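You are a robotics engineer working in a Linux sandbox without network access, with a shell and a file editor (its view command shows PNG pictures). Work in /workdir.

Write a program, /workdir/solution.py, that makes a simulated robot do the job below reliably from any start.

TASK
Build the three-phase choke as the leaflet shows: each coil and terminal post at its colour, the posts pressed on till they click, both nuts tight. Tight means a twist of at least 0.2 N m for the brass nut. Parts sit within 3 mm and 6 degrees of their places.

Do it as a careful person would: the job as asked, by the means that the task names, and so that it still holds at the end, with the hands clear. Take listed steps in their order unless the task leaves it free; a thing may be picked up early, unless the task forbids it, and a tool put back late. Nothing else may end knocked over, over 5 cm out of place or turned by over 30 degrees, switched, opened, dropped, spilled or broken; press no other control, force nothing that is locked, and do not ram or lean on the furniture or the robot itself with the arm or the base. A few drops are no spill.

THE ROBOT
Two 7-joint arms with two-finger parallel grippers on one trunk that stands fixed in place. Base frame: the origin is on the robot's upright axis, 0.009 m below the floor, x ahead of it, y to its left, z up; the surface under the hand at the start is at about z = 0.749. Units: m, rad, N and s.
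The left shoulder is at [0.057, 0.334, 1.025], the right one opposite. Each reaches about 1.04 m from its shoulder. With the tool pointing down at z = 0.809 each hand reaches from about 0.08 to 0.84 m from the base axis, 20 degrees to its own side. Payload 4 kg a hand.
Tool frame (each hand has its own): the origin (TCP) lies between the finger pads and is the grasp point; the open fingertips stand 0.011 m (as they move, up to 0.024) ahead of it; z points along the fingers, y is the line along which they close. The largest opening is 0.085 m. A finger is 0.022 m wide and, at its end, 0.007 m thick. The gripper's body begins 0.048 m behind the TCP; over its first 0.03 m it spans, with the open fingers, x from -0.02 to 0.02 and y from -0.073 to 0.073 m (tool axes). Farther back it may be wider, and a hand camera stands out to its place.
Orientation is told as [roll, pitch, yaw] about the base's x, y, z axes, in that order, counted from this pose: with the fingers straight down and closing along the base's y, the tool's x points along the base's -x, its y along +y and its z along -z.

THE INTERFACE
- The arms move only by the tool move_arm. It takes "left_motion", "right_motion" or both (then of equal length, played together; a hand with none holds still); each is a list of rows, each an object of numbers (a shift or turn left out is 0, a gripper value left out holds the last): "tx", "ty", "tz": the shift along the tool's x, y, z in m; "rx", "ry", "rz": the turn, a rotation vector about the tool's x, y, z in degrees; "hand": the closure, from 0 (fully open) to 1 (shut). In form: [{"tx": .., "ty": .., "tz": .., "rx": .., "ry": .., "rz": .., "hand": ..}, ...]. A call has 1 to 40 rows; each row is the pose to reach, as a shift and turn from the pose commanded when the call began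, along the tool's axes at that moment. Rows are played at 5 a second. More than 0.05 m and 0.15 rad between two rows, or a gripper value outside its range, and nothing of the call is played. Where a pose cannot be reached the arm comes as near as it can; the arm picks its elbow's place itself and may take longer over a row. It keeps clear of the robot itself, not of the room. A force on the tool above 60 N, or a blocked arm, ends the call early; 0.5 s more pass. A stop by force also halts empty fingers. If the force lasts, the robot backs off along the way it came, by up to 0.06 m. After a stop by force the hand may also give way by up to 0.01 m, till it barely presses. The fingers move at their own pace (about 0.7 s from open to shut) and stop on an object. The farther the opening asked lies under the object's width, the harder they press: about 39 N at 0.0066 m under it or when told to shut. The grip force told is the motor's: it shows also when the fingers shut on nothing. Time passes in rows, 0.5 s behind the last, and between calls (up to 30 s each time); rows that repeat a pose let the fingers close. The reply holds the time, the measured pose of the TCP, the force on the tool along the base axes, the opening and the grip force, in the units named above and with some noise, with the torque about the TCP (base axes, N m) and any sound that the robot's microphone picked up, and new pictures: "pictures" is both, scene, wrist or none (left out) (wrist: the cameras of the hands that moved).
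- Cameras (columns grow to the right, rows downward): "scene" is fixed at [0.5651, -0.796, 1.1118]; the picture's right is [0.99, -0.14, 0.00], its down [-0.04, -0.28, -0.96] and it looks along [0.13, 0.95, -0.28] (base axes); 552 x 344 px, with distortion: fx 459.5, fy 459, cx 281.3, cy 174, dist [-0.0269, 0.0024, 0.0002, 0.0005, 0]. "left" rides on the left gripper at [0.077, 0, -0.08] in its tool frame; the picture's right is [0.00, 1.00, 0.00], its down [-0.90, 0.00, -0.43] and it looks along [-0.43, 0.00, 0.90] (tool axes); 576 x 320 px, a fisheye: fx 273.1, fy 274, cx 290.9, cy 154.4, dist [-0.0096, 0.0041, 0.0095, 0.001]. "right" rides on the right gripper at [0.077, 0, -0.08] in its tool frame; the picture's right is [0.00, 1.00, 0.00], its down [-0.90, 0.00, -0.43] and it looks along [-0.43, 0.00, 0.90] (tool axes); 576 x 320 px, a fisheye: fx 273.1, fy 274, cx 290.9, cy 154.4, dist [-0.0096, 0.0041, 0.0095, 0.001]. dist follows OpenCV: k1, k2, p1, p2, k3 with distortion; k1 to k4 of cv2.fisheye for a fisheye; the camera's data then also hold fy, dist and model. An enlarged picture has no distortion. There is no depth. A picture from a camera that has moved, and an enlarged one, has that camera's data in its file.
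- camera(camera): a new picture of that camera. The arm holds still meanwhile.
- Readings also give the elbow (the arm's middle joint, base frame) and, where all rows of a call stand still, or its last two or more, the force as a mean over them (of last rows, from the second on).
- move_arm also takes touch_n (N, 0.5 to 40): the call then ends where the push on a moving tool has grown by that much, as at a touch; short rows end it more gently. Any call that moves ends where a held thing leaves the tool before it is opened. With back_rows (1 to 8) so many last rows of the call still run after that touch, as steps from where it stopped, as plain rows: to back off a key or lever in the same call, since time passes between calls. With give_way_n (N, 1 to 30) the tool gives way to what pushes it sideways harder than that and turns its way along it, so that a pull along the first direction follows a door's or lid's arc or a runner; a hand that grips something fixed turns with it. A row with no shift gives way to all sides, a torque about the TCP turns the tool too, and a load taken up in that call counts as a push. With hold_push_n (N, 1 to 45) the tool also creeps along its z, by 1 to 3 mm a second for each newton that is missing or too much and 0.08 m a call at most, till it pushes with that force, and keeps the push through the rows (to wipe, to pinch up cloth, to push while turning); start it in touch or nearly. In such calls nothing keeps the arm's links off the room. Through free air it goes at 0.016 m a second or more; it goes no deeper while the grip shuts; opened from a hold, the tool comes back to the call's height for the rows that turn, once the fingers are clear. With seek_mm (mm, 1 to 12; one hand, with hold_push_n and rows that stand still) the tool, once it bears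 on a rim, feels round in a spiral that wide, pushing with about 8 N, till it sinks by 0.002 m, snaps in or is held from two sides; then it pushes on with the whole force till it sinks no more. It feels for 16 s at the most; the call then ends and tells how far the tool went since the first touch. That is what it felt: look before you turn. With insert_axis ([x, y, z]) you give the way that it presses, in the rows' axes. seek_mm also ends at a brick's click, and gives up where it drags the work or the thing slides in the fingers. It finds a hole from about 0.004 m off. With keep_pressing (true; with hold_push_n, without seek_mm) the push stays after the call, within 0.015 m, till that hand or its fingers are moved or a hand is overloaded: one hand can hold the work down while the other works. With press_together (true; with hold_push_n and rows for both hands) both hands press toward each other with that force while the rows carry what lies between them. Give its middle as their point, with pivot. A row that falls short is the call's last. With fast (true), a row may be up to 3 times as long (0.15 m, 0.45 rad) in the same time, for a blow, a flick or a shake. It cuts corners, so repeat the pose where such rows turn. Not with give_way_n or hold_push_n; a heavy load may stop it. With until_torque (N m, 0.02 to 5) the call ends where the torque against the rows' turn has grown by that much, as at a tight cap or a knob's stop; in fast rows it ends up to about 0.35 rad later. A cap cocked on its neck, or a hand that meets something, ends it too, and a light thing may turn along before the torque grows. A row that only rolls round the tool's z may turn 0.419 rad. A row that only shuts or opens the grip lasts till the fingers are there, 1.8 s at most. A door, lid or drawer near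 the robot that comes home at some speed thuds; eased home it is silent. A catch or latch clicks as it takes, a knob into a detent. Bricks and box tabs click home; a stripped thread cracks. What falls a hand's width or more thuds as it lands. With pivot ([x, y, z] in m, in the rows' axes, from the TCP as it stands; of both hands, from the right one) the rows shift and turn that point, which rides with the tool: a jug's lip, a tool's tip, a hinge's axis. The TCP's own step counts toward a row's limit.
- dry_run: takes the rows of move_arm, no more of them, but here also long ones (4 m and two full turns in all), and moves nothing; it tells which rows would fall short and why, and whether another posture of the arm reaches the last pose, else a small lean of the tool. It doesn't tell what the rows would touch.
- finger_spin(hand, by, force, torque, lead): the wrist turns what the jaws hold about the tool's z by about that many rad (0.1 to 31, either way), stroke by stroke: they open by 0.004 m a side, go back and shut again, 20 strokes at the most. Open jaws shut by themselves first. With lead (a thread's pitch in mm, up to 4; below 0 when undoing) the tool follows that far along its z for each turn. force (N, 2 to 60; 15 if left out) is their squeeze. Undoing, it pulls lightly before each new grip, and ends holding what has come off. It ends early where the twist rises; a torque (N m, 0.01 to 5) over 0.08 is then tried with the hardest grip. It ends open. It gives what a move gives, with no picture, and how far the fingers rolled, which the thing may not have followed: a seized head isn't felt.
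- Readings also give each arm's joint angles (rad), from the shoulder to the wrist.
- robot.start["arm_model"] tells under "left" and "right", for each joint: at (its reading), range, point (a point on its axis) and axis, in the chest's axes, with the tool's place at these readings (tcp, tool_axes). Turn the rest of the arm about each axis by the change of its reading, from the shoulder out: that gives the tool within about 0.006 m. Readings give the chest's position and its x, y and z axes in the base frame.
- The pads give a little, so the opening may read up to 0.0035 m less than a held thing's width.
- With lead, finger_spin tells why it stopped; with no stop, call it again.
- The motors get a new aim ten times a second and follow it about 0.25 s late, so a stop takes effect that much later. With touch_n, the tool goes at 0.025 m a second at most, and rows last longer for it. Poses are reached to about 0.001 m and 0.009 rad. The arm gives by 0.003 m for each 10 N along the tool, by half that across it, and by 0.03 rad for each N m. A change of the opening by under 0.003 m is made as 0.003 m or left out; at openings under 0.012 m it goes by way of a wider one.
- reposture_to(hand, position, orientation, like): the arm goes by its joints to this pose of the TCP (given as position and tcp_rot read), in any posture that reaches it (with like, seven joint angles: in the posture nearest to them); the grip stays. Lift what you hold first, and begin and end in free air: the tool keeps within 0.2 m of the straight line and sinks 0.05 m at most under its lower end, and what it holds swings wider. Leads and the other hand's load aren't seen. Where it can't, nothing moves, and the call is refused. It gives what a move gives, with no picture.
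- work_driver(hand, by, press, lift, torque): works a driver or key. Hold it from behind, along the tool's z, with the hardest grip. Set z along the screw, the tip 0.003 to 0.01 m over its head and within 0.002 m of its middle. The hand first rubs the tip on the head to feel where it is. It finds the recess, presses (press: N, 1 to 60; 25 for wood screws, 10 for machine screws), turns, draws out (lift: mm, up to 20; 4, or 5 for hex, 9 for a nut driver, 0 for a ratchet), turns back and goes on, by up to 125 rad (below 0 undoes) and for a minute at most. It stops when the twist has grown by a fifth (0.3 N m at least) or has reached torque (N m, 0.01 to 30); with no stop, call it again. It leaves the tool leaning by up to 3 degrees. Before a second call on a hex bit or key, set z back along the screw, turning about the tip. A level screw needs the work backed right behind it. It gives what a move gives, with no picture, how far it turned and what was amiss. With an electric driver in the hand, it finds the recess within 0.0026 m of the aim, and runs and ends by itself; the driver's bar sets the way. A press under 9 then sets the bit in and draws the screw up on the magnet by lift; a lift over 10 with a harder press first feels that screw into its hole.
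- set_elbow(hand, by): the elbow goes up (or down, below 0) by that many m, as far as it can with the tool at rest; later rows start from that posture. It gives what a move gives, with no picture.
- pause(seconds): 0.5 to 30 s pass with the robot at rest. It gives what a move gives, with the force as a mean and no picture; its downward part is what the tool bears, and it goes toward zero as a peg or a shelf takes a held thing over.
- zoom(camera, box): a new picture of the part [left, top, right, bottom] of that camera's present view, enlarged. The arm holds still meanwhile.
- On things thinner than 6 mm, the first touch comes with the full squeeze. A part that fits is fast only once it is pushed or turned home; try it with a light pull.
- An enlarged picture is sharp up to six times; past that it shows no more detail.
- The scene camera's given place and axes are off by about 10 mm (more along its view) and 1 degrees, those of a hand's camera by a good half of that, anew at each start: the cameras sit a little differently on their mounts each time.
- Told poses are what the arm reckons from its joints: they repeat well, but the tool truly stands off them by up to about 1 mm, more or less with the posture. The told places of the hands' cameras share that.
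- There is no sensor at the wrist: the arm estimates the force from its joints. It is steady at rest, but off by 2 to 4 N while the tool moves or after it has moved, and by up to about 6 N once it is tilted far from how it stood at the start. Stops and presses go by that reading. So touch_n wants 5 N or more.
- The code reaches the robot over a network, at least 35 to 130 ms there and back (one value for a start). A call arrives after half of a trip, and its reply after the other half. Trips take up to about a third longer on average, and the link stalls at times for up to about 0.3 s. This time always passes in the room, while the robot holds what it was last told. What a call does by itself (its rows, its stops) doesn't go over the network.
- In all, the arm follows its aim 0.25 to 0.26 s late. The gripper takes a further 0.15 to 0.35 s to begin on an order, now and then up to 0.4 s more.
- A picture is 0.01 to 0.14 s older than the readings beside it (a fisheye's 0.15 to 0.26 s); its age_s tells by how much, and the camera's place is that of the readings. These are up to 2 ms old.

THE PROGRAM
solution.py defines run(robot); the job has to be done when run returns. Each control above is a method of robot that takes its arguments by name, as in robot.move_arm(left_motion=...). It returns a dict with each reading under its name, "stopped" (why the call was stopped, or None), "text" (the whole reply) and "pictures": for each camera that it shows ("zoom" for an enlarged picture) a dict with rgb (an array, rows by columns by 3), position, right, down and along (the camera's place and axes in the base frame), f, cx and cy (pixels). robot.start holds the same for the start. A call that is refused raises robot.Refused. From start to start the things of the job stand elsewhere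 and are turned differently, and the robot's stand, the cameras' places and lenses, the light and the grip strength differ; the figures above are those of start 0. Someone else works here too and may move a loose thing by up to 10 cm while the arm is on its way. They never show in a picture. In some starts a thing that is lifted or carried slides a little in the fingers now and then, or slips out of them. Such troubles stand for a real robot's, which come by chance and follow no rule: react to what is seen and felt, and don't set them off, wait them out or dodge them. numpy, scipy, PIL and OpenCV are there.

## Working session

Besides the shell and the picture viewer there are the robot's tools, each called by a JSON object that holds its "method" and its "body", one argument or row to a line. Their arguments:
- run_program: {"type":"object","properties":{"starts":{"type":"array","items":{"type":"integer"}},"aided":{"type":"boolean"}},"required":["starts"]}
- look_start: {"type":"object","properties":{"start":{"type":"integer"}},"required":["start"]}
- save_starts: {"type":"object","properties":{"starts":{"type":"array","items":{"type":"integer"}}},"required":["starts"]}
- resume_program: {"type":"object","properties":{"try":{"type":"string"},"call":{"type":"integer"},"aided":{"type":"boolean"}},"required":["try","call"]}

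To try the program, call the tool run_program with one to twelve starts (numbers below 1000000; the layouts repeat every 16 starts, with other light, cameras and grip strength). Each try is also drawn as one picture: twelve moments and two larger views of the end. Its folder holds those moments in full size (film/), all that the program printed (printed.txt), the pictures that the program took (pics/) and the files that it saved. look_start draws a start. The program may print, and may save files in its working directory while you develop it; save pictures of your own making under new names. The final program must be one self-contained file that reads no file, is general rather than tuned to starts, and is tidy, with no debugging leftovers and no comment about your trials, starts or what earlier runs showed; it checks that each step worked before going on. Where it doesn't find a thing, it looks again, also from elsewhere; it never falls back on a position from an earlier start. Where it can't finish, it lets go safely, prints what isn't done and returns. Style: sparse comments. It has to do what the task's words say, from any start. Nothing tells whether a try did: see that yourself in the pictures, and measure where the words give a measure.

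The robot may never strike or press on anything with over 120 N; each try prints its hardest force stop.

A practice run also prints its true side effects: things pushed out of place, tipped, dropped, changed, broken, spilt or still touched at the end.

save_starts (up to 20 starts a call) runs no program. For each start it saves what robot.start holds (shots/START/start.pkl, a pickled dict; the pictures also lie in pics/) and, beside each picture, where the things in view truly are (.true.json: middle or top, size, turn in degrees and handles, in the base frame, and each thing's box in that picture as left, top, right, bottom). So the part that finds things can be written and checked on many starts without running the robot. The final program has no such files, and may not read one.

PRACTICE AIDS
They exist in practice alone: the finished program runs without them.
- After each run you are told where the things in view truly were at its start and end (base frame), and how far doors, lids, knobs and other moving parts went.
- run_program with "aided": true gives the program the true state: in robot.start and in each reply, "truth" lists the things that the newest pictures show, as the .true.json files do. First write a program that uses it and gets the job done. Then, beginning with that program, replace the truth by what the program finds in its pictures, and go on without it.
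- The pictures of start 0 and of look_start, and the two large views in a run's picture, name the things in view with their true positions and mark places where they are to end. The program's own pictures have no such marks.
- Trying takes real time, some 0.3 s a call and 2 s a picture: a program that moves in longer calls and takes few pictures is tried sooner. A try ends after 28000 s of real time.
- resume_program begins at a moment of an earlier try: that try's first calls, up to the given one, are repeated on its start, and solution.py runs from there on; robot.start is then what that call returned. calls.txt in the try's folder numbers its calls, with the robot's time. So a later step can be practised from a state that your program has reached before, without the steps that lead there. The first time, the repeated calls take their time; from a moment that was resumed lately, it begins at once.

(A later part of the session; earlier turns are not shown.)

```bash
cd /workdir && ls dev runs && cat dev/geo.py dev/parts.py
```

```text
dev:
arm.py
build.py
geo.py
m1.pkl
m1.py
m2.pkl
m2.py
m3.py
m4.pkl
m4.py
m5.py
meas.py
p_survey.py
parts.py
probe_base.py
vision.py

runs:
002_start0
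003_start0
004_start2
005_start2
005_start7
005_start9
006_start9
007_start0
007_start1
007_start10
007_start12
007_start13
007_start14
007_start15
007_start3
007_start4
007_start5
007_start6
007_start8
import cv2
import numpy as np
from scipy.spatial.transform import Rotation

MM = 0.001
UP = np.array([0.0, 0.0, 1.0])


# ---------------------------------------------------------------- poses

def pose(shift=(0, 0, 0), turn=None):
    out = np.eye(4)
    out[:3, 3] = shift
    if turn is not None:
        turn = np.asarray(turn, float)
        out[:3, :3] = turn if turn.ndim == 2 else Rotation.from_rotvec(turn).as_matrix()
    return out


def flat(x, y, z, yaw=0.0):
    return pose((x, y, z), (0, 0, yaw))


def inverse(frame):
    return pose(-frame[:3, :3].T @ frame[:3, 3], frame[:3, :3].T)


def place(frame, points):
    return np.asarray(points, float) @ frame[:3, :3].T + frame[:3, 3]


def shifted(frame, shift):
    return pose(frame[:3, 3] + shift, frame[:3, :3])


def turn_of(frame):
    return Rotation.from_matrix(frame[:3, :3]).as_rotvec()


def yaw_of(frame):
    return float(np.arctan2(frame[1, 0], frame[0, 0]))


def tilt_of(frame):
    return float(np.arccos(np.clip(frame[2, 2], -1, 1)))


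def wrap(angle, period=2 * np.pi):
    return (angle + period / 2) % period - period / 2


def length(vector):
    return float(np.linalg.norm(vector))


def unit(vectors):
    return vectors / np.maximum(np.linalg.norm(vectors, axis=-1, keepdims=True), 1e-12)


# ---------------------------------------------------------------- shapes

class Shape:
    """Edges to match in pictures, patches of one colour, and convex solids. Built in mm."""

    def __init__(self, step=2.0):
        self.step = step
        self.points, self.tangents = np.zeros((0, 3)), np.zeros((0, 3))
        self.radii, self.trust = np.zeros(0), np.zeros(0)
        self.boxes, self.drums, self.patches = [], [], []

    def add(self, points, tangents, trust, radius=0.0):
        count = len(points)
        self.points = np.vstack([self.points, points * MM])
        self.tangents = np.vstack([self.tangents, np.broadcast_to(tangents, (count, 3))])
        self.radii = np.r_[self.radii, np.full(count, radius * MM)]
        self.trust = np.r_[self.trust, np.full(count, trust)]

    def line(self, a, b, trust=1.0, radius=0.0):
        a, b = np.array(a, float), np.array(b, float)
        count = max(1, round(length(b - a) / self.step))
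        share = (np.arange(count)[:, None] + 0.5) / count
        self.add(a + share * (b - a), unit(b - a), trust, radius)

    def ring(self, x, z, radius, trust=1.0):
        count = max(12, round(2 * np.pi * radius / self.step))
        angle = np.arange(count) * 2 * np.pi / count
        cos, sin = np.cos(angle), np.sin(angle)
        self.add(np.c_[x + radius * cos, radius * sin, np.full(count, z)], np.c_[-sin, cos, 0 * cos], trust)

    def frame(self, x, y, z, half_x, half_y, corner=0.0, trust=1.0):
        for side in (-1, 1):
            self.line((x - half_x + corner, y + side * half_y, z), (x + half_x - corner, y + side * half_y, z), trust)
            self.line((x + side * half_x, y - half_y + corner, z), (x + side * half_x, y + half_y - corner, z), trust)

    def patch(self, points):
        self.patches.append(np.array(points, float) * MM)

    def box(self, x, y, low, high, half_x, half_y):
        self.boxes.append(np.array([[x - half_x, y - half_y, low], [x + half_x, y + half_y, high]]) * MM)

    def plate(self, low, high, half_x, half_y, corner):
        self.box(0, 0, low, high, half_x, half_y - corner)
        self.box(0, 0, low, high, half_x - corner, half_y)

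    def drum(self, x, low, high, radius, trust=1.0):
        self.drums.append(np.array([x, low, high, radius]) * MM)
        if trust:
            for side in (-1, 1):
                self.line((x, 0, low), (x, 0, high), trust, side * radius)

    def edge_points(self, eye):
        """The samples, with those on a drum's axis moved out to its outline as seen from the eye."""
        points = self.points.copy()
        limb = self.radii != 0
        way = eye[:2] - points[limb, :2]
        radius = self.radii[limb, None]
        sine = np.minimum(np.abs(radius) / np.maximum(np.linalg.norm(way, axis=1, keepdims=True), 1e-9), 1)
        way = unit(way)
        points[limb, :2] += np.abs(radius) * sine * way + radius * np.sqrt(1 - sine ** 2) * way[:, ::-1] * (-1, 1)
        return points

    def hides(self, eye, points, grow=-0.08 * MM):
        rays = points - eye
        rays = np.where(np.abs(rays) < 1e-9, 1e-9, rays)
        hidden = np.zeros(len(points), bool)
        for low, high in self.boxes:
            a, b = (low - grow - eye) / rays, (high + grow - eye) / rays
            enter, leave = np.minimum(a, b).max(1), np.maximum(a, b).min(1)
            hidden |= np.maximum(enter, 0) < np.minimum(leave, 1)
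        for x, low, high, radius in self.drums:
            start = eye[:2] - (x, 0)
            square = (rays[:, :2] ** 2).sum(1)
            middle = -(rays[:, :2] @ start) / square
            half = middle ** 2 - (start @ start - (radius + grow) ** 2) / square
            root = np.sqrt(np.maximum(half, 0))
            a, b = (low - grow - eye[2]) / rays[:, 2], (high + grow - eye[2]) / rays[:, 2]
            enter = np.maximum(np.maximum(middle - root, np.minimum(a, b)), 0)
            leave = np.minimum(np.minimum(middle + root, np.maximum(a, b)), 1)
            hidden |= (half > 0) & (enter < leave)
        return hidden
from geo import *

# ---------------------------------------------------------------- the kit, in mm, z = 0 under each part

ROD_X, LEG_X, PIN_X = 85.0, 50.0, 36.0
FLOOR_Z, WALL_Z, LEG_Z, YOKE_Z, BAR_Z, ROD_Z = 4.8, 24.8, 84.8, 104.8, 108.8, 126.0
BAR_LIP, BAR_TOP, PIN_HEIGHT = 8.8, 12.8, 8.0
RACK_FLOOR, RACK_PITCH, STAND_PITCH = 6.0, 44.0, 52.0


def foot_shape():
    shape = Shape(2.5)
    shape.plate(0.8, FLOOR_Z - 0.4, 98, 42, 4)
    shape.frame(0, 0, FLOOR_Z, 97.6, 41.6, 5, 0.7)
    for side in (-1, 1):
        shape.box(0, side * 17.7, 1, WALL_Z, 70, 1.5)
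        shape.box(side * 62.7, 0, 1, 18.8, 1.5, 16)
        for y in (16.2, 19.2):
            shape.line((-66, side * y, WALL_Z), (66, side * y, WALL_Z), 0.4)
        for x in (61.2, 64.2):
            shape.line((side * x, -12, 18.8), (side * x, 12, 18.8), 0.4)
        shape.drum(side * ROD_X, FLOOR_Z, 99, 3.9, 0.7)
        shape.drum(side * ROD_X, 99, ROD_Z - 1.5, 3.8, 0.3)
        shape.ring(side * ROD_X, ROD_Z, 3.0)
    for x in (-LEG_X, 0, LEG_X):
        shape.frame(x, -35, FLOOR_Z + 0.2, 17, 5, 2)
        shape.patch([(x + dx, -35 + dy, FLOOR_Z) for dx in range(-12, 13, 4) for dy in (-2, 2)])
    return shape


def sleeve_shape():
    shape = Shape(1.5)
    shape.drum(0, 0.4, 97.6, 7.5)
    for z, rim in ((0, 0.4), (98, 97.6)):
        shape.ring(0, z, 4.75)
        shape.ring(0, rim, 7.45)
    shape.patch([(7.5 * np.cos(a), 7.5 * np.sin(a), z) for a in range(7) for z in (40, 60, 80)])
    return shape


def pack_shape():
    shape = Shape(2.5)
    shape.box(0, 0, 0, 20, 60, 5)
    shape.frame(0, 0, 0, 60, 5)
    for x in (-LEG_X, 0, LEG_X):
        shape.box(x, 0, 10, 80, 10, 5)
        shape.frame(x, 0, 80, 10, 5)
    for y in (-5, 5):
        for x in (-60, -40, -10, 10, 40, 60):
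            shape.line((x, y, 0 if abs(x) == 60 else 20), (x, y, 80), 0.7)
        for side in (-1, 1):
            shape.line((side * 11, y, 20), (side * 39, y, 20), 0.7)
    shape.patch([(x, y, z) for x in (-LEG_X, 0, LEG_X) for y in (-5, 5) for z in (35, 55, 75)])
    return shape


def coil_shape():
    shape = Shape(2.0)
    for z in (0, 56):
        shape.frame(0, 0, z, 22.9, 27.9, 4.5)
        shape.frame(0, 0, z, 11.3, 16.3, 0.5)
    for z in (16, 40):
        shape.frame(0, 0, z, 22.3, 27.3, 7, 0.25)
    shape.plate(0, 2, 22.9, 27.9, 4)
    shape.plate(54, 56, 22.9, 27.9, 4)
    shape.plate(1, 55, 22.3, 27.3, 6)
    for i in (-1, 1):
        for j in (-1, 1):
            for x, y in ((22.3, 21.3), (16.3, 27.3)):
                shape.line((i * x, j * y, 17), (i * x, j * y, 39), 0.25)
    shape.patch([point for side in (-1, 1) for t in (-10, 0, 10) for z in (22, 28, 34)
                 for point in ((side * 22.4, t, z), (t, side * 27.4, z))])
    return shape


def yoke_shape():
    shape = Shape(2.0)
    shape.box(0, 0, 0, 20, 60, 15)
    for z in (0, 20):
        shape.frame(0, 0, z, 60, 15)
    for x in (-60, 60):
        for y in (-15, 15):
            shape.line((x, y, 0), (x, y, 20))
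    shape.patch([(x, y, z) for x in range(-50, 51, 20) for y, z in ((0, 0), (0, 20), (-15, 10), (15, 10))])
    return shape


def bar_shape():
    shape = Shape(2.0)
    shape.plate(BAR_LIP, BAR_TOP - 0.4, 98, 19, 3)
    shape.frame(0, 0, BAR_TOP, 97.6, 18.6, 4, 0.7)
    shape.frame(0, 0, BAR_LIP, 98, 19, 4, 0.2)
    for side in (-1, 1):
        shape.box(0, side * 17.6, 0, BAR_LIP + 1, 61.5, 1.4)
        shape.line((-60, side * 19, 0), (60, side * 19, 0), 0.2)
        shape.ring(side * ROD_X, BAR_TOP, 4.87, 0.7)
        shape.ring(side * ROD_X, BAR_LIP, 4.87, 0.7)
    for x in (-PIN_X, 0, PIN_X):
        shape.ring(x, BAR_TOP + 0.15, 13)
        shape.drum(x, BAR_TOP, BAR_TOP + 7, 3, 0.5)
        shape.ring(x, BAR_TOP + PIN_HEIGHT, 2, 0.3)
        shape.patch([(x + 10 * np.cos(a / 2), 10 * np.sin(a / 2), BAR_TOP) for a in range(13)])
    return shape


def nut_shape():
    shape = Shape(1.0)
    shape.drum(0, 4, 15.8, 12.65)
    shape.drum(0, 0.1, 5, 8, 0)
    for z, radius, trust in ((16, 4.3, 1), (15.8, 12.6, 0.7), (4, 12.6, 0.4), (0, 7.95, 0.4), (0, 4.3, 1)):
        shape.ring(0, z, radius, trust)
    shape.patch([(r * np.cos(a), r * np.sin(a), z) for a in range(7) for r, z in ((9, 16), (12.7, 10), (10, 4))])
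    return shape


def post_shape():
    shape = Shape(1.0)
    shape.drum(0, 0.3, 18.3, 10)
    shape.drum(0, 18, 19.9, 8.7, 0)
    shape.drum(0, 20, 29.3, 2.4, 0.7)
    for z, radius, trust in ((0.3, 9.95, 1), (18.3, 9.97, 0.7), (20, 8.72, 0.4)):
        shape.ring(0, z, radius, trust)
    shape.patch([(r * np.cos(a / 2), r * np.sin(a / 2), z) for a in range(13) for r, z in ((10, 6), (10, 14), (6.5, 20))])
    return shape


def block_shape(half_x, half_y, height):
    shape = Shape(4.0)
    shape.plate(0, height, half_x, half_y, 3)
    shape.frame(0, 0, height, half_x, half_y, 6)
    return shape


def tip_depth(width):
    """How far the fingertips stand ahead of the TCP at this opening."""
    return np.sqrt(0.05715 ** 2 - (width / 2 - 0.0057) ** 2) - 0.03267


def pads_shape(width):
    """The outline that the two finger pads show to the hand's own camera."""
    shape = Shape(1.2)
    tip, corner = tip_depth(width) / MM, 5.07
    for side in (-1, 1):
        y = side * (width / MM + 0.15) / 2
        shape.line((-11, y, tip - 36.5), (-11, y, tip - corner))
        shape.line((corner - 11, y, tip), (11 - corner, y, tip))
        for way, first in ((-1, 5), (1, 50)):
            angle = np.radians(np.arange(first, 90, 12.0))
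            cos, sin = np.cos(angle), np.sin(angle)
            shape.add(np.c_[way * (11 - corner + corner * cos), 0 * cos + y, tip - corner + corner * sin],
                      np.c_[-way * sin, 0 * cos, cos], 1.0)
        angle = np.arctan2(65, 77 + tip)
        x, z = 11 - corner + corner * np.cos(angle), tip - corner + corner * np.sin(angle)
        shape.line((x, y + side * 1.5, z), (x, y + side * 6, z))
        shape.line((11, y + side * 6.55, tip - corner - 4), (11, y + side * 6.55, tip - corner))
        shape.line((-11, y + side * 0.7, tip - 37.5), (-11, y + side * 3.5, tip - 37.5))
    return shape


def hand_shape(width):
    """Boxes round the fingers, the gripper's body and its camera, in the tool frame."""
    shape = Shape()
    tip, gap = tip_depth(width) / MM, width / MM / 2
    for side in (-1, 1):
        shape.box(0, side * (gap + 3.5), tip - 38, tip, 11, 3.5)
        shape.box(0, side * (gap + 9), tip - 20, tip - 5, 7.5, 3)
        shape.box(0, side * (gap + 11), tip - 40, tip - 20, 7.5, 5)
        shape.box(0, side * (gap + 12), tip - 55, tip - 37, 19.5, 11)
        shape.box(0, side * (gap + 33) / 2, -95, tip - 52, 19.5, (gap + 31) / 2)
    shape.box(0, 0, -70, -48, 20, 36)
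    shape.drum(0, -200, -72, 42, 0)
    return shape
```

```bash
cd /workdir && cat dev/vision.py dev/arm.py dev/build.py dev/p_survey.py
```

```text
from parts import *

# ---------------------------------------------------------------- seeing

DIRECTIONS = 12


class View:
    """An enlarged (pinhole) picture of a hand camera, with the pose and opening of that hand."""

    def __init__(self, picture, tool, mount, width):
        self.f, self.centre = float(picture["f"]), np.array([picture["cx"], picture["cy"]], float)
        self.tool, self.camera, self.width = tool, tool @ mount, width
        self.hand = hand_shape(width)
        self.image = cv2.GaussianBlur(np.asarray(picture["rgb"], np.float32), (0, 0), 1.0)
        self.size = np.array(self.image.shape[1::-1])
        dx, dy = (cv2.Sobel(self.image, cv2.CV_32F, *order) for order in ((1, 0), (0, 1)))
        self.noise = max(float(np.median(np.hypot(dx, dy).max(2))) / 8, 0.35)
        self.slopes, self.distances, self.maps = (dx, dy), None, {}

    def project(self, points):
        return points[..., :2] / np.maximum(points[..., 2:], 0.01) * self.f + self.centre

    def shows(self, pixels, border=3):
        return ((pixels > border) & (pixels < self.size - 1 - border)).all(-1)

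    def edge_distances(self):
        if self.distances is None:
            dx, dy = self.slopes
            level = 64 * min(self.noise, 1.1)
            edges = cv2.Canny((8 * dx).astype(np.int16), (8 * dy).astype(np.int16), 2.2 * level, 4 * level,
                              L2gradient=True) > 0
            angle = 0.5 * np.arctan2(*(cv2.GaussianBlur(part.sum(2), (0, 0), 1.5)
                                       for part in (2 * dx * dy, dx * dx - dy * dy)))
            self.distances = []
            for k in range(DIRECTIONS):
                chosen = np.ones(edges.shape, np.uint8)
                chosen[edges] = np.abs(wrap(angle[edges] - k * np.pi / DIRECTIONS, np.pi)) > 0.38
                self.distances.append(np.minimum(cv2.distanceTransform(chosen, cv2.DIST_L2, 3), 200))
        return self.distances

    def edge_map(self, slack):
        """For each direction: how near an edge each pixel lies, less what clutter would give by chance."""
        slack = 1.4 ** round(np.log(max(slack, 1.4)) / np.log(1.4))
        if slack not in self.maps:
            maps = np.zeros((DIRECTIONS, *self.image.shape[:2]), np.float32)
            span = int(10 * slack) | 1
            for k, distance in enumerate(self.edge_distances()):
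                near = np.maximum(1 - (distance / (1.8 * slack)) ** 2, 0)
                maps[k, 1:-1, 1:-1] = (near - 0.8 * np.maximum(cv2.blur(near, (span, span)) - 0.35, 0))[1:-1, 1:-1]
            self.maps[slack] = maps
        return self.maps[slack]


class Sight:
    """One shape in one view. Its poses are given in the parent frame; others are (shape, base pose) that may hide it."""

    def __init__(self, view, shape, parent=None, others=(), behind_hand=True):
        self.view, self.shape = view, shape
        self.to_camera = inverse(view.camera) @ (np.eye(4) if parent is None else parent)
        others = list(others) + ([(view.hand, view.tool)] if behind_hand else [])
        self.others = [(other, inverse(frame) @ view.camera) for other, frame in others]

    def visible(self, frame, points):
        in_camera = self.to_camera @ frame
        seen = place(in_camera, points)
        index = np.nonzero(self.view.shows(self.view.project(seen)))[0]
        index = index[~self.shape.hides(inverse(in_camera)[:3, 3], points[index])]
        for other, from_camera in self.others:
            if len(index):
                index = index[~other.hides(from_camera[:3, 3], place(from_camera, seen[index]), 0.7 * MM)]
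        return index

    def outline(self, frame, most):
        """Visible edge samples: their places in the camera frame, normals in the picture and weights."""
        in_camera = self.to_camera @ frame
        points = self.shape.edge_points(inverse(in_camera)[:3, 3])
        index = self.visible(frame, points)
        if len(index) > most:
            index = index[np.linspace(0, len(index) - 1, most).astype(int)]
        seen = place(in_camera, points[index])
        along = self.shape.tangents[index] @ in_camera[:3, :3].T
        across = unit(along[:, :2] * seen[:, 2:] - seen[:, :2] * along[:, 2:])[:, ::-1] * (-1, 1)
        return seen, across, self.shape.trust[index] * np.linalg.norm(np.cross(along, unit(seen)), axis=1)

    def exposure(self, frame):
        """The share of the shape's near side that this view shows."""
        eye = inverse(self.to_camera @ frame)[:3, 3]
        points = self.shape.edge_points(eye)
        return len(self.visible(frame, points)) / max(1, (~self.shape.hides(eye, points)).sum())

    def agreement(self, frame, shifts, slack, most=70):
        """How well picture edges follow the outline, for each shift of the frame; 1 is all along."""
        seen, across, weight = self.outline(frame, most)
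        if len(seen) < 12:
            return np.zeros(len(shifts))
        view = self.view
        maps = view.edge_map(slack * view.f / max(seen[:, 2].mean(), 0.05))
        direction = np.round(np.arctan2(across[:, 1], across[:, 0]) * DIRECTIONS / np.pi).astype(int) % DIRECTIONS
        seen, shifts = seen.astype(np.float32), (shifts @ self.to_camera[:3, :3].T).astype(np.float32)
        scale = np.float32(view.f) / np.maximum(seen[:, 2] + shifts[:, 2:], np.float32(0.01))
        u, v = (np.clip((seen[:, k] + shifts[:, k, None]) * scale + np.float32(view.centre[k] + 0.5),
                        0, int(view.size[k]) - 1).astype(np.int32) for k in (0, 1))
        return maps.take((direction * view.size[1] + v) * view.size[0] + u) @ weight / weight.sum()

    def edges_near(self, frame, window):
        """The picture edge next to each outline sample, to a fraction of a pixel."""
        seen, across, weight = self.outline(frame, 450)
        if not len(seen):
            return seen, across, across, weight
        view = self.view
        pixels = view.project(seen)
        reach = max(2.0, window * view.f / seen[:, 2].mean())
        steps = np.arange(-np.ceil(reach) - 1, np.ceil(reach) + 1.1, 0.5)
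        lines = pixels[:, None] + across[:, None] * steps[:, None]
        profile = 0
        for aside in (-2, 0, 2):
            grid = (lines + aside * (across[:, ::-1] * (-1, 1))[:, None]).astype(np.float32)
            profile += cv2.remap(view.image, grid, None, cv2.INTER_LINEAR, borderMode=cv2.BORDER_REPLICATE) / 3
        slope = np.linalg.norm(profile[:, 2:] - profile[:, :-2], axis=2)
        before, at, after = slope[:, :-2], slope[:, 1:-1], slope[:, 2:]
        peaks = (at >= before) & (at > after) & (at > 2.2 * min(view.noise, 1.1))
        merit = peaks * np.sqrt(at) * np.exp(-(steps[2:-2] / reach) ** 2)
        best = (np.arange(len(seen)), merit.argmax(1))
        bend = np.minimum(before[best] - 2 * at[best] + after[best], -1e-6)
        offset = steps[2:-2][best[1]] + 0.25 * (before[best] - after[best]) / bend
        found = merit[best] > 0
        weight = weight * np.minimum(at[best] / 6, 1)
        return seen[found], (pixels + across * offset[:, None])[found], across[found], weight[found]

    def colour(self, frame, patch=0):
        points = self.shape.patches[patch]
        index = self.visible(frame, points)
        if len(index) < 2:
            return None
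        u, v = np.round(self.view.project(place(self.to_camera @ frame, points[index]))).astype(int).T
        return np.median(self.view.image[v, u], axis=0)


def refine(sights, frame, spread, prior=None, windows=(2.5, 1.5, 0.8, 0.5)):
    """Fit a pose to the picture edges. Spread is how far (m, rad; parent axes) it may lie from the prior."""
    prior = frame if prior is None else prior
    stiffness = 1 / np.square(spread)
    for window in windows:
        matches = []
        for sight in sights:
            seen, pixels, across, weight = sight.edges_near(frame, window * MM)
            if len(seen) > 5:
                matches.append((sight, place(inverse(sight.to_camera @ frame), seen), pixels, across, weight))
        for _ in range(4):
            normal = np.diag(stiffness)
            pull = -stiffness * np.r_[frame[:3, 3] - prior[:3, 3], turn_of(frame @ inverse(prior))]
            for sight, points, pixels, across, weight in matches:
                seen = place(sight.to_camera @ frame, points)
                scale = sight.view.f / seen[:, 2]
                error = ((sight.view.project(seen) - pixels) * across).sum(1)
                by_shift = np.c_[across, -(across * seen[:, :2]).sum(1) / seen[:, 2]] * scale[:, None]
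                by_shift = by_shift @ sight.to_camera[:3, :3]
                slope = np.c_[by_shift, np.cross(points @ frame[:3, :3].T, by_shift)]
                tolerance = np.maximum(0.4 * window * MM * scale, 0.6)
                weight = weight / (1 + (error / tolerance) ** 2) * min(1, 120 / len(seen)) / 0.6 ** 2
                normal += slope.T @ (slope * weight[:, None])
                pull -= slope.T @ (weight * error)
            step = np.linalg.solve(normal, pull)
            frame = pose(frame[:3, 3] + step[:3], pose(turn=step[3:])[:3, :3] @ frame[:3, :3])
    return frame


def quality(sights, frame):
    shares = np.array([sight.exposure(frame) for sight in sights])
    scores = [sight.agreement(frame, np.zeros((1, 3)), 0.4 * MM, 400)[0] for sight in sights]
    return float(shares @ scores / max(shares.sum(), 0.12))


def lattice(reach, step):
    """Shifts on a grid that spans this far each way along x, y and z."""
    axes = [np.arange(-round(r / step), round(r / step) + 1) * step for r in reach]
    return np.stack(np.meshgrid(*axes, indexing="ij"), -1).reshape(-1, 3)


def best_fit(sights, frames, shifts, slack, spread, prior=None, tries=4):
    """Search every frame at every shift, refine the likeliest, and give the best (quality, pose)."""
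    leads = []
    for frame in frames:
        scores = sum(sight.agreement(frame, shifts, slack) for sight in sights)
        for _ in range(2 if len(frames) > 1 else tries):
            best = scores.argmax()
            leads.append((scores[best], shifted(frame, shifts[best])))
            scores = np.where(np.linalg.norm(shifts - shifts[best], axis=1) < 3 * slack, -1, scores)
    leads.sort(key=lambda lead: -lead[0])
    fits = [refine(sights, frame, spread, prior) for _, frame in leads[:tries]]
    return max(((quality(sights, frame), frame) for frame in fits), key=lambda fit: fit[0])


def fit_mount(views):
    """The camera's true pose in the tool frame, from pictures of the finger pads. Gives (quality, mount)."""
    sights = [Sight(view, pads_shape(view.width), view.tool, behind_hand=False) for view in views]
    spread = (0.01, 0.01, 0.01, 0.012, 0.012, 0.012)
    score, error = best_fit(sights, [np.eye(4)], lattice((0.018,) * 3, 0.0012), 0.0009, spread, np.eye(4), 6)
    error = refine(sights, error, spread, np.eye(4), (0.6, 0.4, 0.3))
    return score, inverse(error) @ inverse(views[0].tool) @ views[0].camera
from vision import *

# ---------------------------------------------------------------- the arms

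DOWNWARD = np.diag([-1.0, 1.0, -1.0])
UPPER_ARM, FOREARM, WRIST_TO_TCP = 0.4208, 0.3144, 0.3095
LONGEST_REACH = 0.727
WIDEST = 0.085
POSTURES = {"left": [-0.35, 0.45, -0.85, 1.5, 0.33, 1.35, 2.6], "right": [-0.3, 0.45, -0.85, 1.5, 0.33, 1.35, 2.6]}


class Trouble(Exception):
    """A step did not work out."""


def tool_pose(position, heading=0.0, lean=0.0):
    """Fingers down and leaning ahead by lean; at heading 0 they close along y, with the camera on the robot's side."""
    return pose(position, Rotation.from_euler("yz", (-lean, heading)).as_matrix() @ DOWNWARD)


def closure(width):
    return float(np.interp(width, (0, 0.0171, 0.0428, 0.065, WIDEST), (1, 0.8, 0.5, 0.24, 0)))


class Arm:
    def __init__(self, robot, name):
        self.robot, self.name = robot, name
        self.side = 1 if name == "left" else -1
        start = robot.start
        self.shoulder = np.add(start["chest position"], start["arm_model"][name]["point"][1])
        self.shoulder[:2] = np.add(start["chest position"], start["arm_model"][name]["point"][0])[:2]
        self.read(start)
        self.lens = start["pictures"][name]
        self.told_mount = self.mount = inverse(self.tool) @ self.told_camera(self.lens)
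        self.aim, self.doubt = self.tool, np.diag([0.002 ** 2] * 3 + [0.01 ** 2] * 3)

    @staticmethod
    def told_camera(picture):
        axes = np.c_[picture["right"], picture["down"], picture["along"]]
        return pose(picture["position"], Rotation.from_matrix(axes).as_matrix())

    def read(self, reply):
        self.reply = reply
        self.tool = pose(reply[self.name + "_position"],
                         Rotation.from_euler("xyz", reply[self.name + "_tcp_rot"]).as_matrix() @ DOWNWARD)
        self.width = float(reply[self.name + "_grip_width"])
        self.force = np.array(reply[self.name + "_force"], float)
        self.joints = np.array(reply[self.name + "_joint angles"], float)

    def lose_aim(self):
        self.aim, self.doubt = self.tool, np.diag([0.004 ** 2] * 3 + [0.015 ** 2] * 3)

    def trim_aim(self):
        """In free air the reading scatters round the commanded pose: filter it into the estimate of that pose."""
        gain = self.doubt @ np.linalg.inv(self.doubt + np.diag([0.00035 ** 2] * 3 + [0.005 ** 2] * 3))
        step = gain @ np.r_[self.tool[:3, 3] - self.aim[:3, 3], turn_of(self.tool @ inverse(self.aim))]
        self.aim = pose(self.aim[:3, 3] + step[:3], pose(turn=step[3:])[:3, :3] @ self.aim[:3, :3])
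        self.doubt = self.doubt - gain @ self.doubt + np.diag([0.00006 ** 2] * 3 + [0.0003 ** 2] * 3)

    def play(self, frames, width=None, **options):
        """Go through these tool poses, one a row. Gives why the arm stopped early, or None."""
        for first in range(0, len(frames), 40):
            batch, rows = frames[first:first + 40], []
            for frame in batch:
                step = inverse(self.aim) @ frame
                values = np.round(np.r_[step[:3, 3], np.degrees(turn_of(step))], 6).tolist()
                rows.append(dict(zip(("tx", "ty", "tz", "rx", "ry", "rz"), values)))
                if width is not None:
                    rows[-1]["hand"] = closure(width)
            self.read(self.robot.move_arm(**{self.name + "_motion": rows}, **options))
            stop = self.reply["stopped"] or ("out of reach" if "out of reach" in self.reply["text"] else None)
            way = batch[-1][:3, 3] - self.aim[:3, 3]
            carry = np.eye(6)
            carry[:3, 3:] = np.cross(way, np.eye(3))
            self.doubt = carry @ self.doubt @ carry.T
            if "hold_push_n" in options or "give_way_n" in options or (stop and "row's line" not in stop):
                self.lose_aim()
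            elif stop:
                self.aim = shifted(self.aim, unit(way) * (unit(way) @ (self.tool - self.aim)[:3, 3]))
                self.doubt[:3, :3] += 0.0006 ** 2 * np.outer(unit(way), unit(way))
            else:
                self.aim = batch[-1]
            if stop:
                return stop
        return None

    def heading(self, frame):
        """A pose's turn about the upright, counted within the wrist's range, and the lean that remains."""
        turn = frame[:3, :3] @ DOWNWARD
        middle = 2.1 * self.side
        heading = middle + wrap(np.arctan2(turn[1, 0] - turn[0, 1], turn[0, 0] + turn[1, 1]) - middle)
        return heading, turn_of(pose(turn=turn) @ flat(0, 0, 0, -heading))

    def between(self, start, end, step=0.03):
        (heading_a, lean_a), (heading_b, lean_b) = self.heading(start), self.heading(end)
        way = (end - start)[:3, 3]
        turn = np.hypot(heading_b - heading_a, length(lean_b - lean_a))
        count = max(1, int(np.ceil(max(length(way) / step, turn / 0.115) - 1e-6)))
        return [pose(start[:3, 3] + share * way, lean_a + share * (lean_b - lean_a))
                @ tool_pose((0, 0, 0), heading_a + share * (heading_b - heading_a))
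                for share in np.arange(1, count + 1) / count]

    def glide(self, frames, width=None):
        """Move through free air and come to rest."""
        stop = self.play(frames + frames[-1:], width)
        if stop:
            raise Trouble(f"the {self.name} arm stopped: {stop}")
        self.trim_aim()

    def go(self, frame, width=None, step=0.03):
        self.glide(self.between(self.aim, frame, step), width)

    def feel(self, way, force=7.0, step=0.0015):
        """Shift the tool until it touches something. Gives whether it did."""
        stop = self.play(self.between(self.aim, shifted(self.aim, way), step), touch_n=force)
        if stop and "force" not in stop:
            raise Trouble(f"the {self.name} arm stopped: {stop}")
        return stop is not None

    def set_width(self, width):
        self.play([self.aim] * 3, width)

    def pulled_in(self, frame):
        """This pose, drawn level towards the shoulder until the arm is long enough."""
        span = frame[:3, 3] - WRIST_TO_TCP * frame[:3, 2] - self.shoulder
        excess = length(span[:2]) - np.sqrt(max(LONGEST_REACH ** 2 - span[2] ** 2, 0.01))
        return shifted(frame, np.r_[-max(excess, 0) * unit(span[:2]), 0])

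    def strain(self, frame):
        """0 for an easy pose, growing towards the joints' ends, infinite beyond them."""
        span = frame[:3, 3] - WRIST_TO_TCP * frame[:3, 2] - self.shoulder
        reach = length(span)
        if not 0.27 < reach <= LONGEST_REACH + 1e-6:
            return np.inf
        line = span / reach
        outward = unit(np.cross(UP, line))
        along = (UPPER_ARM ** 2 - FOREARM ** 2 + reach ** 2) / (2 * reach)
        bow = np.cos(0.35) * np.cross(line, outward) + np.sin(0.35) * self.side * outward
        forearm = unit(span - along * line - np.sqrt(UPPER_ARM ** 2 - along ** 2) * bow)
        hinge = unit(np.cross(forearm, frame[:3, 2]))
        twist = np.arccos(np.clip(hinge @ np.cross(bow, line), -1, 1))
        bend = np.arccos(np.clip(forearm @ frame[:3, 2], -1, 1))
        roll = wrap(np.pi + self.side * np.arctan2(hinge @ frame[:3, 0], hinge @ frame[:3, 1]) - 1) + 1
        if not (0.25 < bend < 2.0 and twist < 2.0 and -1.5 < roll < 3.2):
            return np.inf
        return float(max(reach - 0.69, 0) * 15 + max(0.5 - bend, 0) * 2 + max(roll - 2.8, 0) * 2 + max(twist - 1.2, 0))

    def unwind(self, frame):
        """Take the usual posture, elbow up and out, at this pose."""
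        angles = Rotation.from_matrix(frame[:3, :3] @ DOWNWARD).as_euler("xyz")
        self.read(self.robot.reposture_to(hand=self.name, position=frame[:3, 3].tolist(),
                                          orientation=angles.tolist(), like=POSTURES[self.name]))
        self.lose_aim()

    def look(self, points):
        """An enlarged picture that takes in these points of the base frame."""
        seen = place(inverse(self.tool @ self.mount), points)
        angle = np.arctan2(np.linalg.norm(seen[:, :2], axis=1), seen[:, 2])
        pixels = unit(seen[:, :2]) * angle[:, None] * self.lens["f"] + (self.lens["cx"], self.lens["cy"])
        size = np.array(self.lens["rgb"].shape[1::-1])
        low, high = np.clip(pixels.min(0), 0, size), np.clip(pixels.max(0), 0, size)
        half = max((high - low).max() / 2, 24)
        middle = np.clip((low + high) / 2, 24, size - 24)
        box = np.r_[np.maximum(middle - half, 0), np.minimum(middle + half, size)]
        picture = self.robot.zoom(camera=self.name, box=[int(edge) for edge in box])["pictures"]["zoom"]
        return View(picture, self.told_camera(picture) @ inverse(self.told_mount), self.mount, self.width)

    def calibrate(self):
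        """Find how the camera truly sits on the hand. Gives whether the fingers were clearly seen."""
        self.mount, views = self.told_mount, []
        for width, spots in ((WIDEST, (-0.043, 0.043)), (0.03, (0,))):
            self.play([self.aim] * 4, width)
            for y in spots:
                views.append(self.look(place(self.tool, lattice((0.022, 0.022, 0), 0.022) * (1, 1.4, 1) + (0, y, -0.002))))
        score, self.mount = fit_mount(views)
        return score > 0.7
import sys,re
mods=['geo','parts','vision','arm']+sys.argv[1:]
out=''
for m in mods:
    s=open(f'/workdir/dev/{m}.py').read()
    s=re.sub(r'^from (geo|parts|vision|arm|world|job) import \*\n+','',s,flags=re.M)
    out+=s.rstrip('\n')+'\n\n\n'
open('/workdir/solution.py','w').write(out.rstrip('\n')+'\n')
def run(robot):
    import pickle,time
    log=open('log.txt','w'); out={}
    arms=[Arm(robot,n) for n in('left','right')]
    for a in arms:
        park=tool_pose((.40,a.side*.33,1.0),a.side*.1)
        if length(a.joints-POSTURES[a.name])>1.5: a.unwind(park)
        a.go(park)
    for a in arms:
        for k,p in enumerate([(.40,a.side*.33,1.0),(.38,a.side*.3,.88)]):
            a.go(tool_pose(p,a.side*.1))
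            t=time.time(); ok=a.calibrate(); E=inverse(a.told_mount)@a.mount
            print(a.name,ok,np.round(E[:3,3]*1e3,2),np.round(turn_of(E)*1e3,1),round(time.time()-t,1),a.joints,file=log)
        for k,(p,h) in enumerate([((.5,a.side*.14,1.06),0),((.56,a.side*.2,1.05),-a.side*.3),((.6,a.side*.2,1.03),a.side*1.3)]):
            a.go(tool_pose(p,h)); print(a.joints,a.strain(a.aim),file=log)
            for x in(.49,.76):
                for y in(0.02,.25):
                    c=np.array([x,a.side*y,.76])
                    v=a.look(c+np.array([[.16,0,.04],[-.16,0,0],[0,.15,0],[0,-.15,0]]))
                    out[a.name,k,x,y]=(v.tool,a.mount,v.width)
        a.go(tool_pose((.40,a.side*.33,1.0),a.side*.1))
    pickle.dump(out,open('views.pkl','wb'))
    L,R=arms
    if abs(robot.start['left_position'][0]-.4636)<.001:
        L.go(tool_pose((.5,.0,.88),0),.03); R.go(tool_pose((.46,-.25,1.0),.3,0))
        R.go(tool_pose((.46,-.22,1.0),1.2,.9)); R.look(place(L.tool,[[.13,0,-.18],[-.06,0,.04]]))
        L.go(tool_pose((.5,.0,.88),1.57),.03); R.look(place(L.tool,[[0,.08,-.12],[0,-.08,.04]]))
        pickle.dump((L.tool,R.tool,R.mount),open('hand.pkl','wb'))
    log.close()
```

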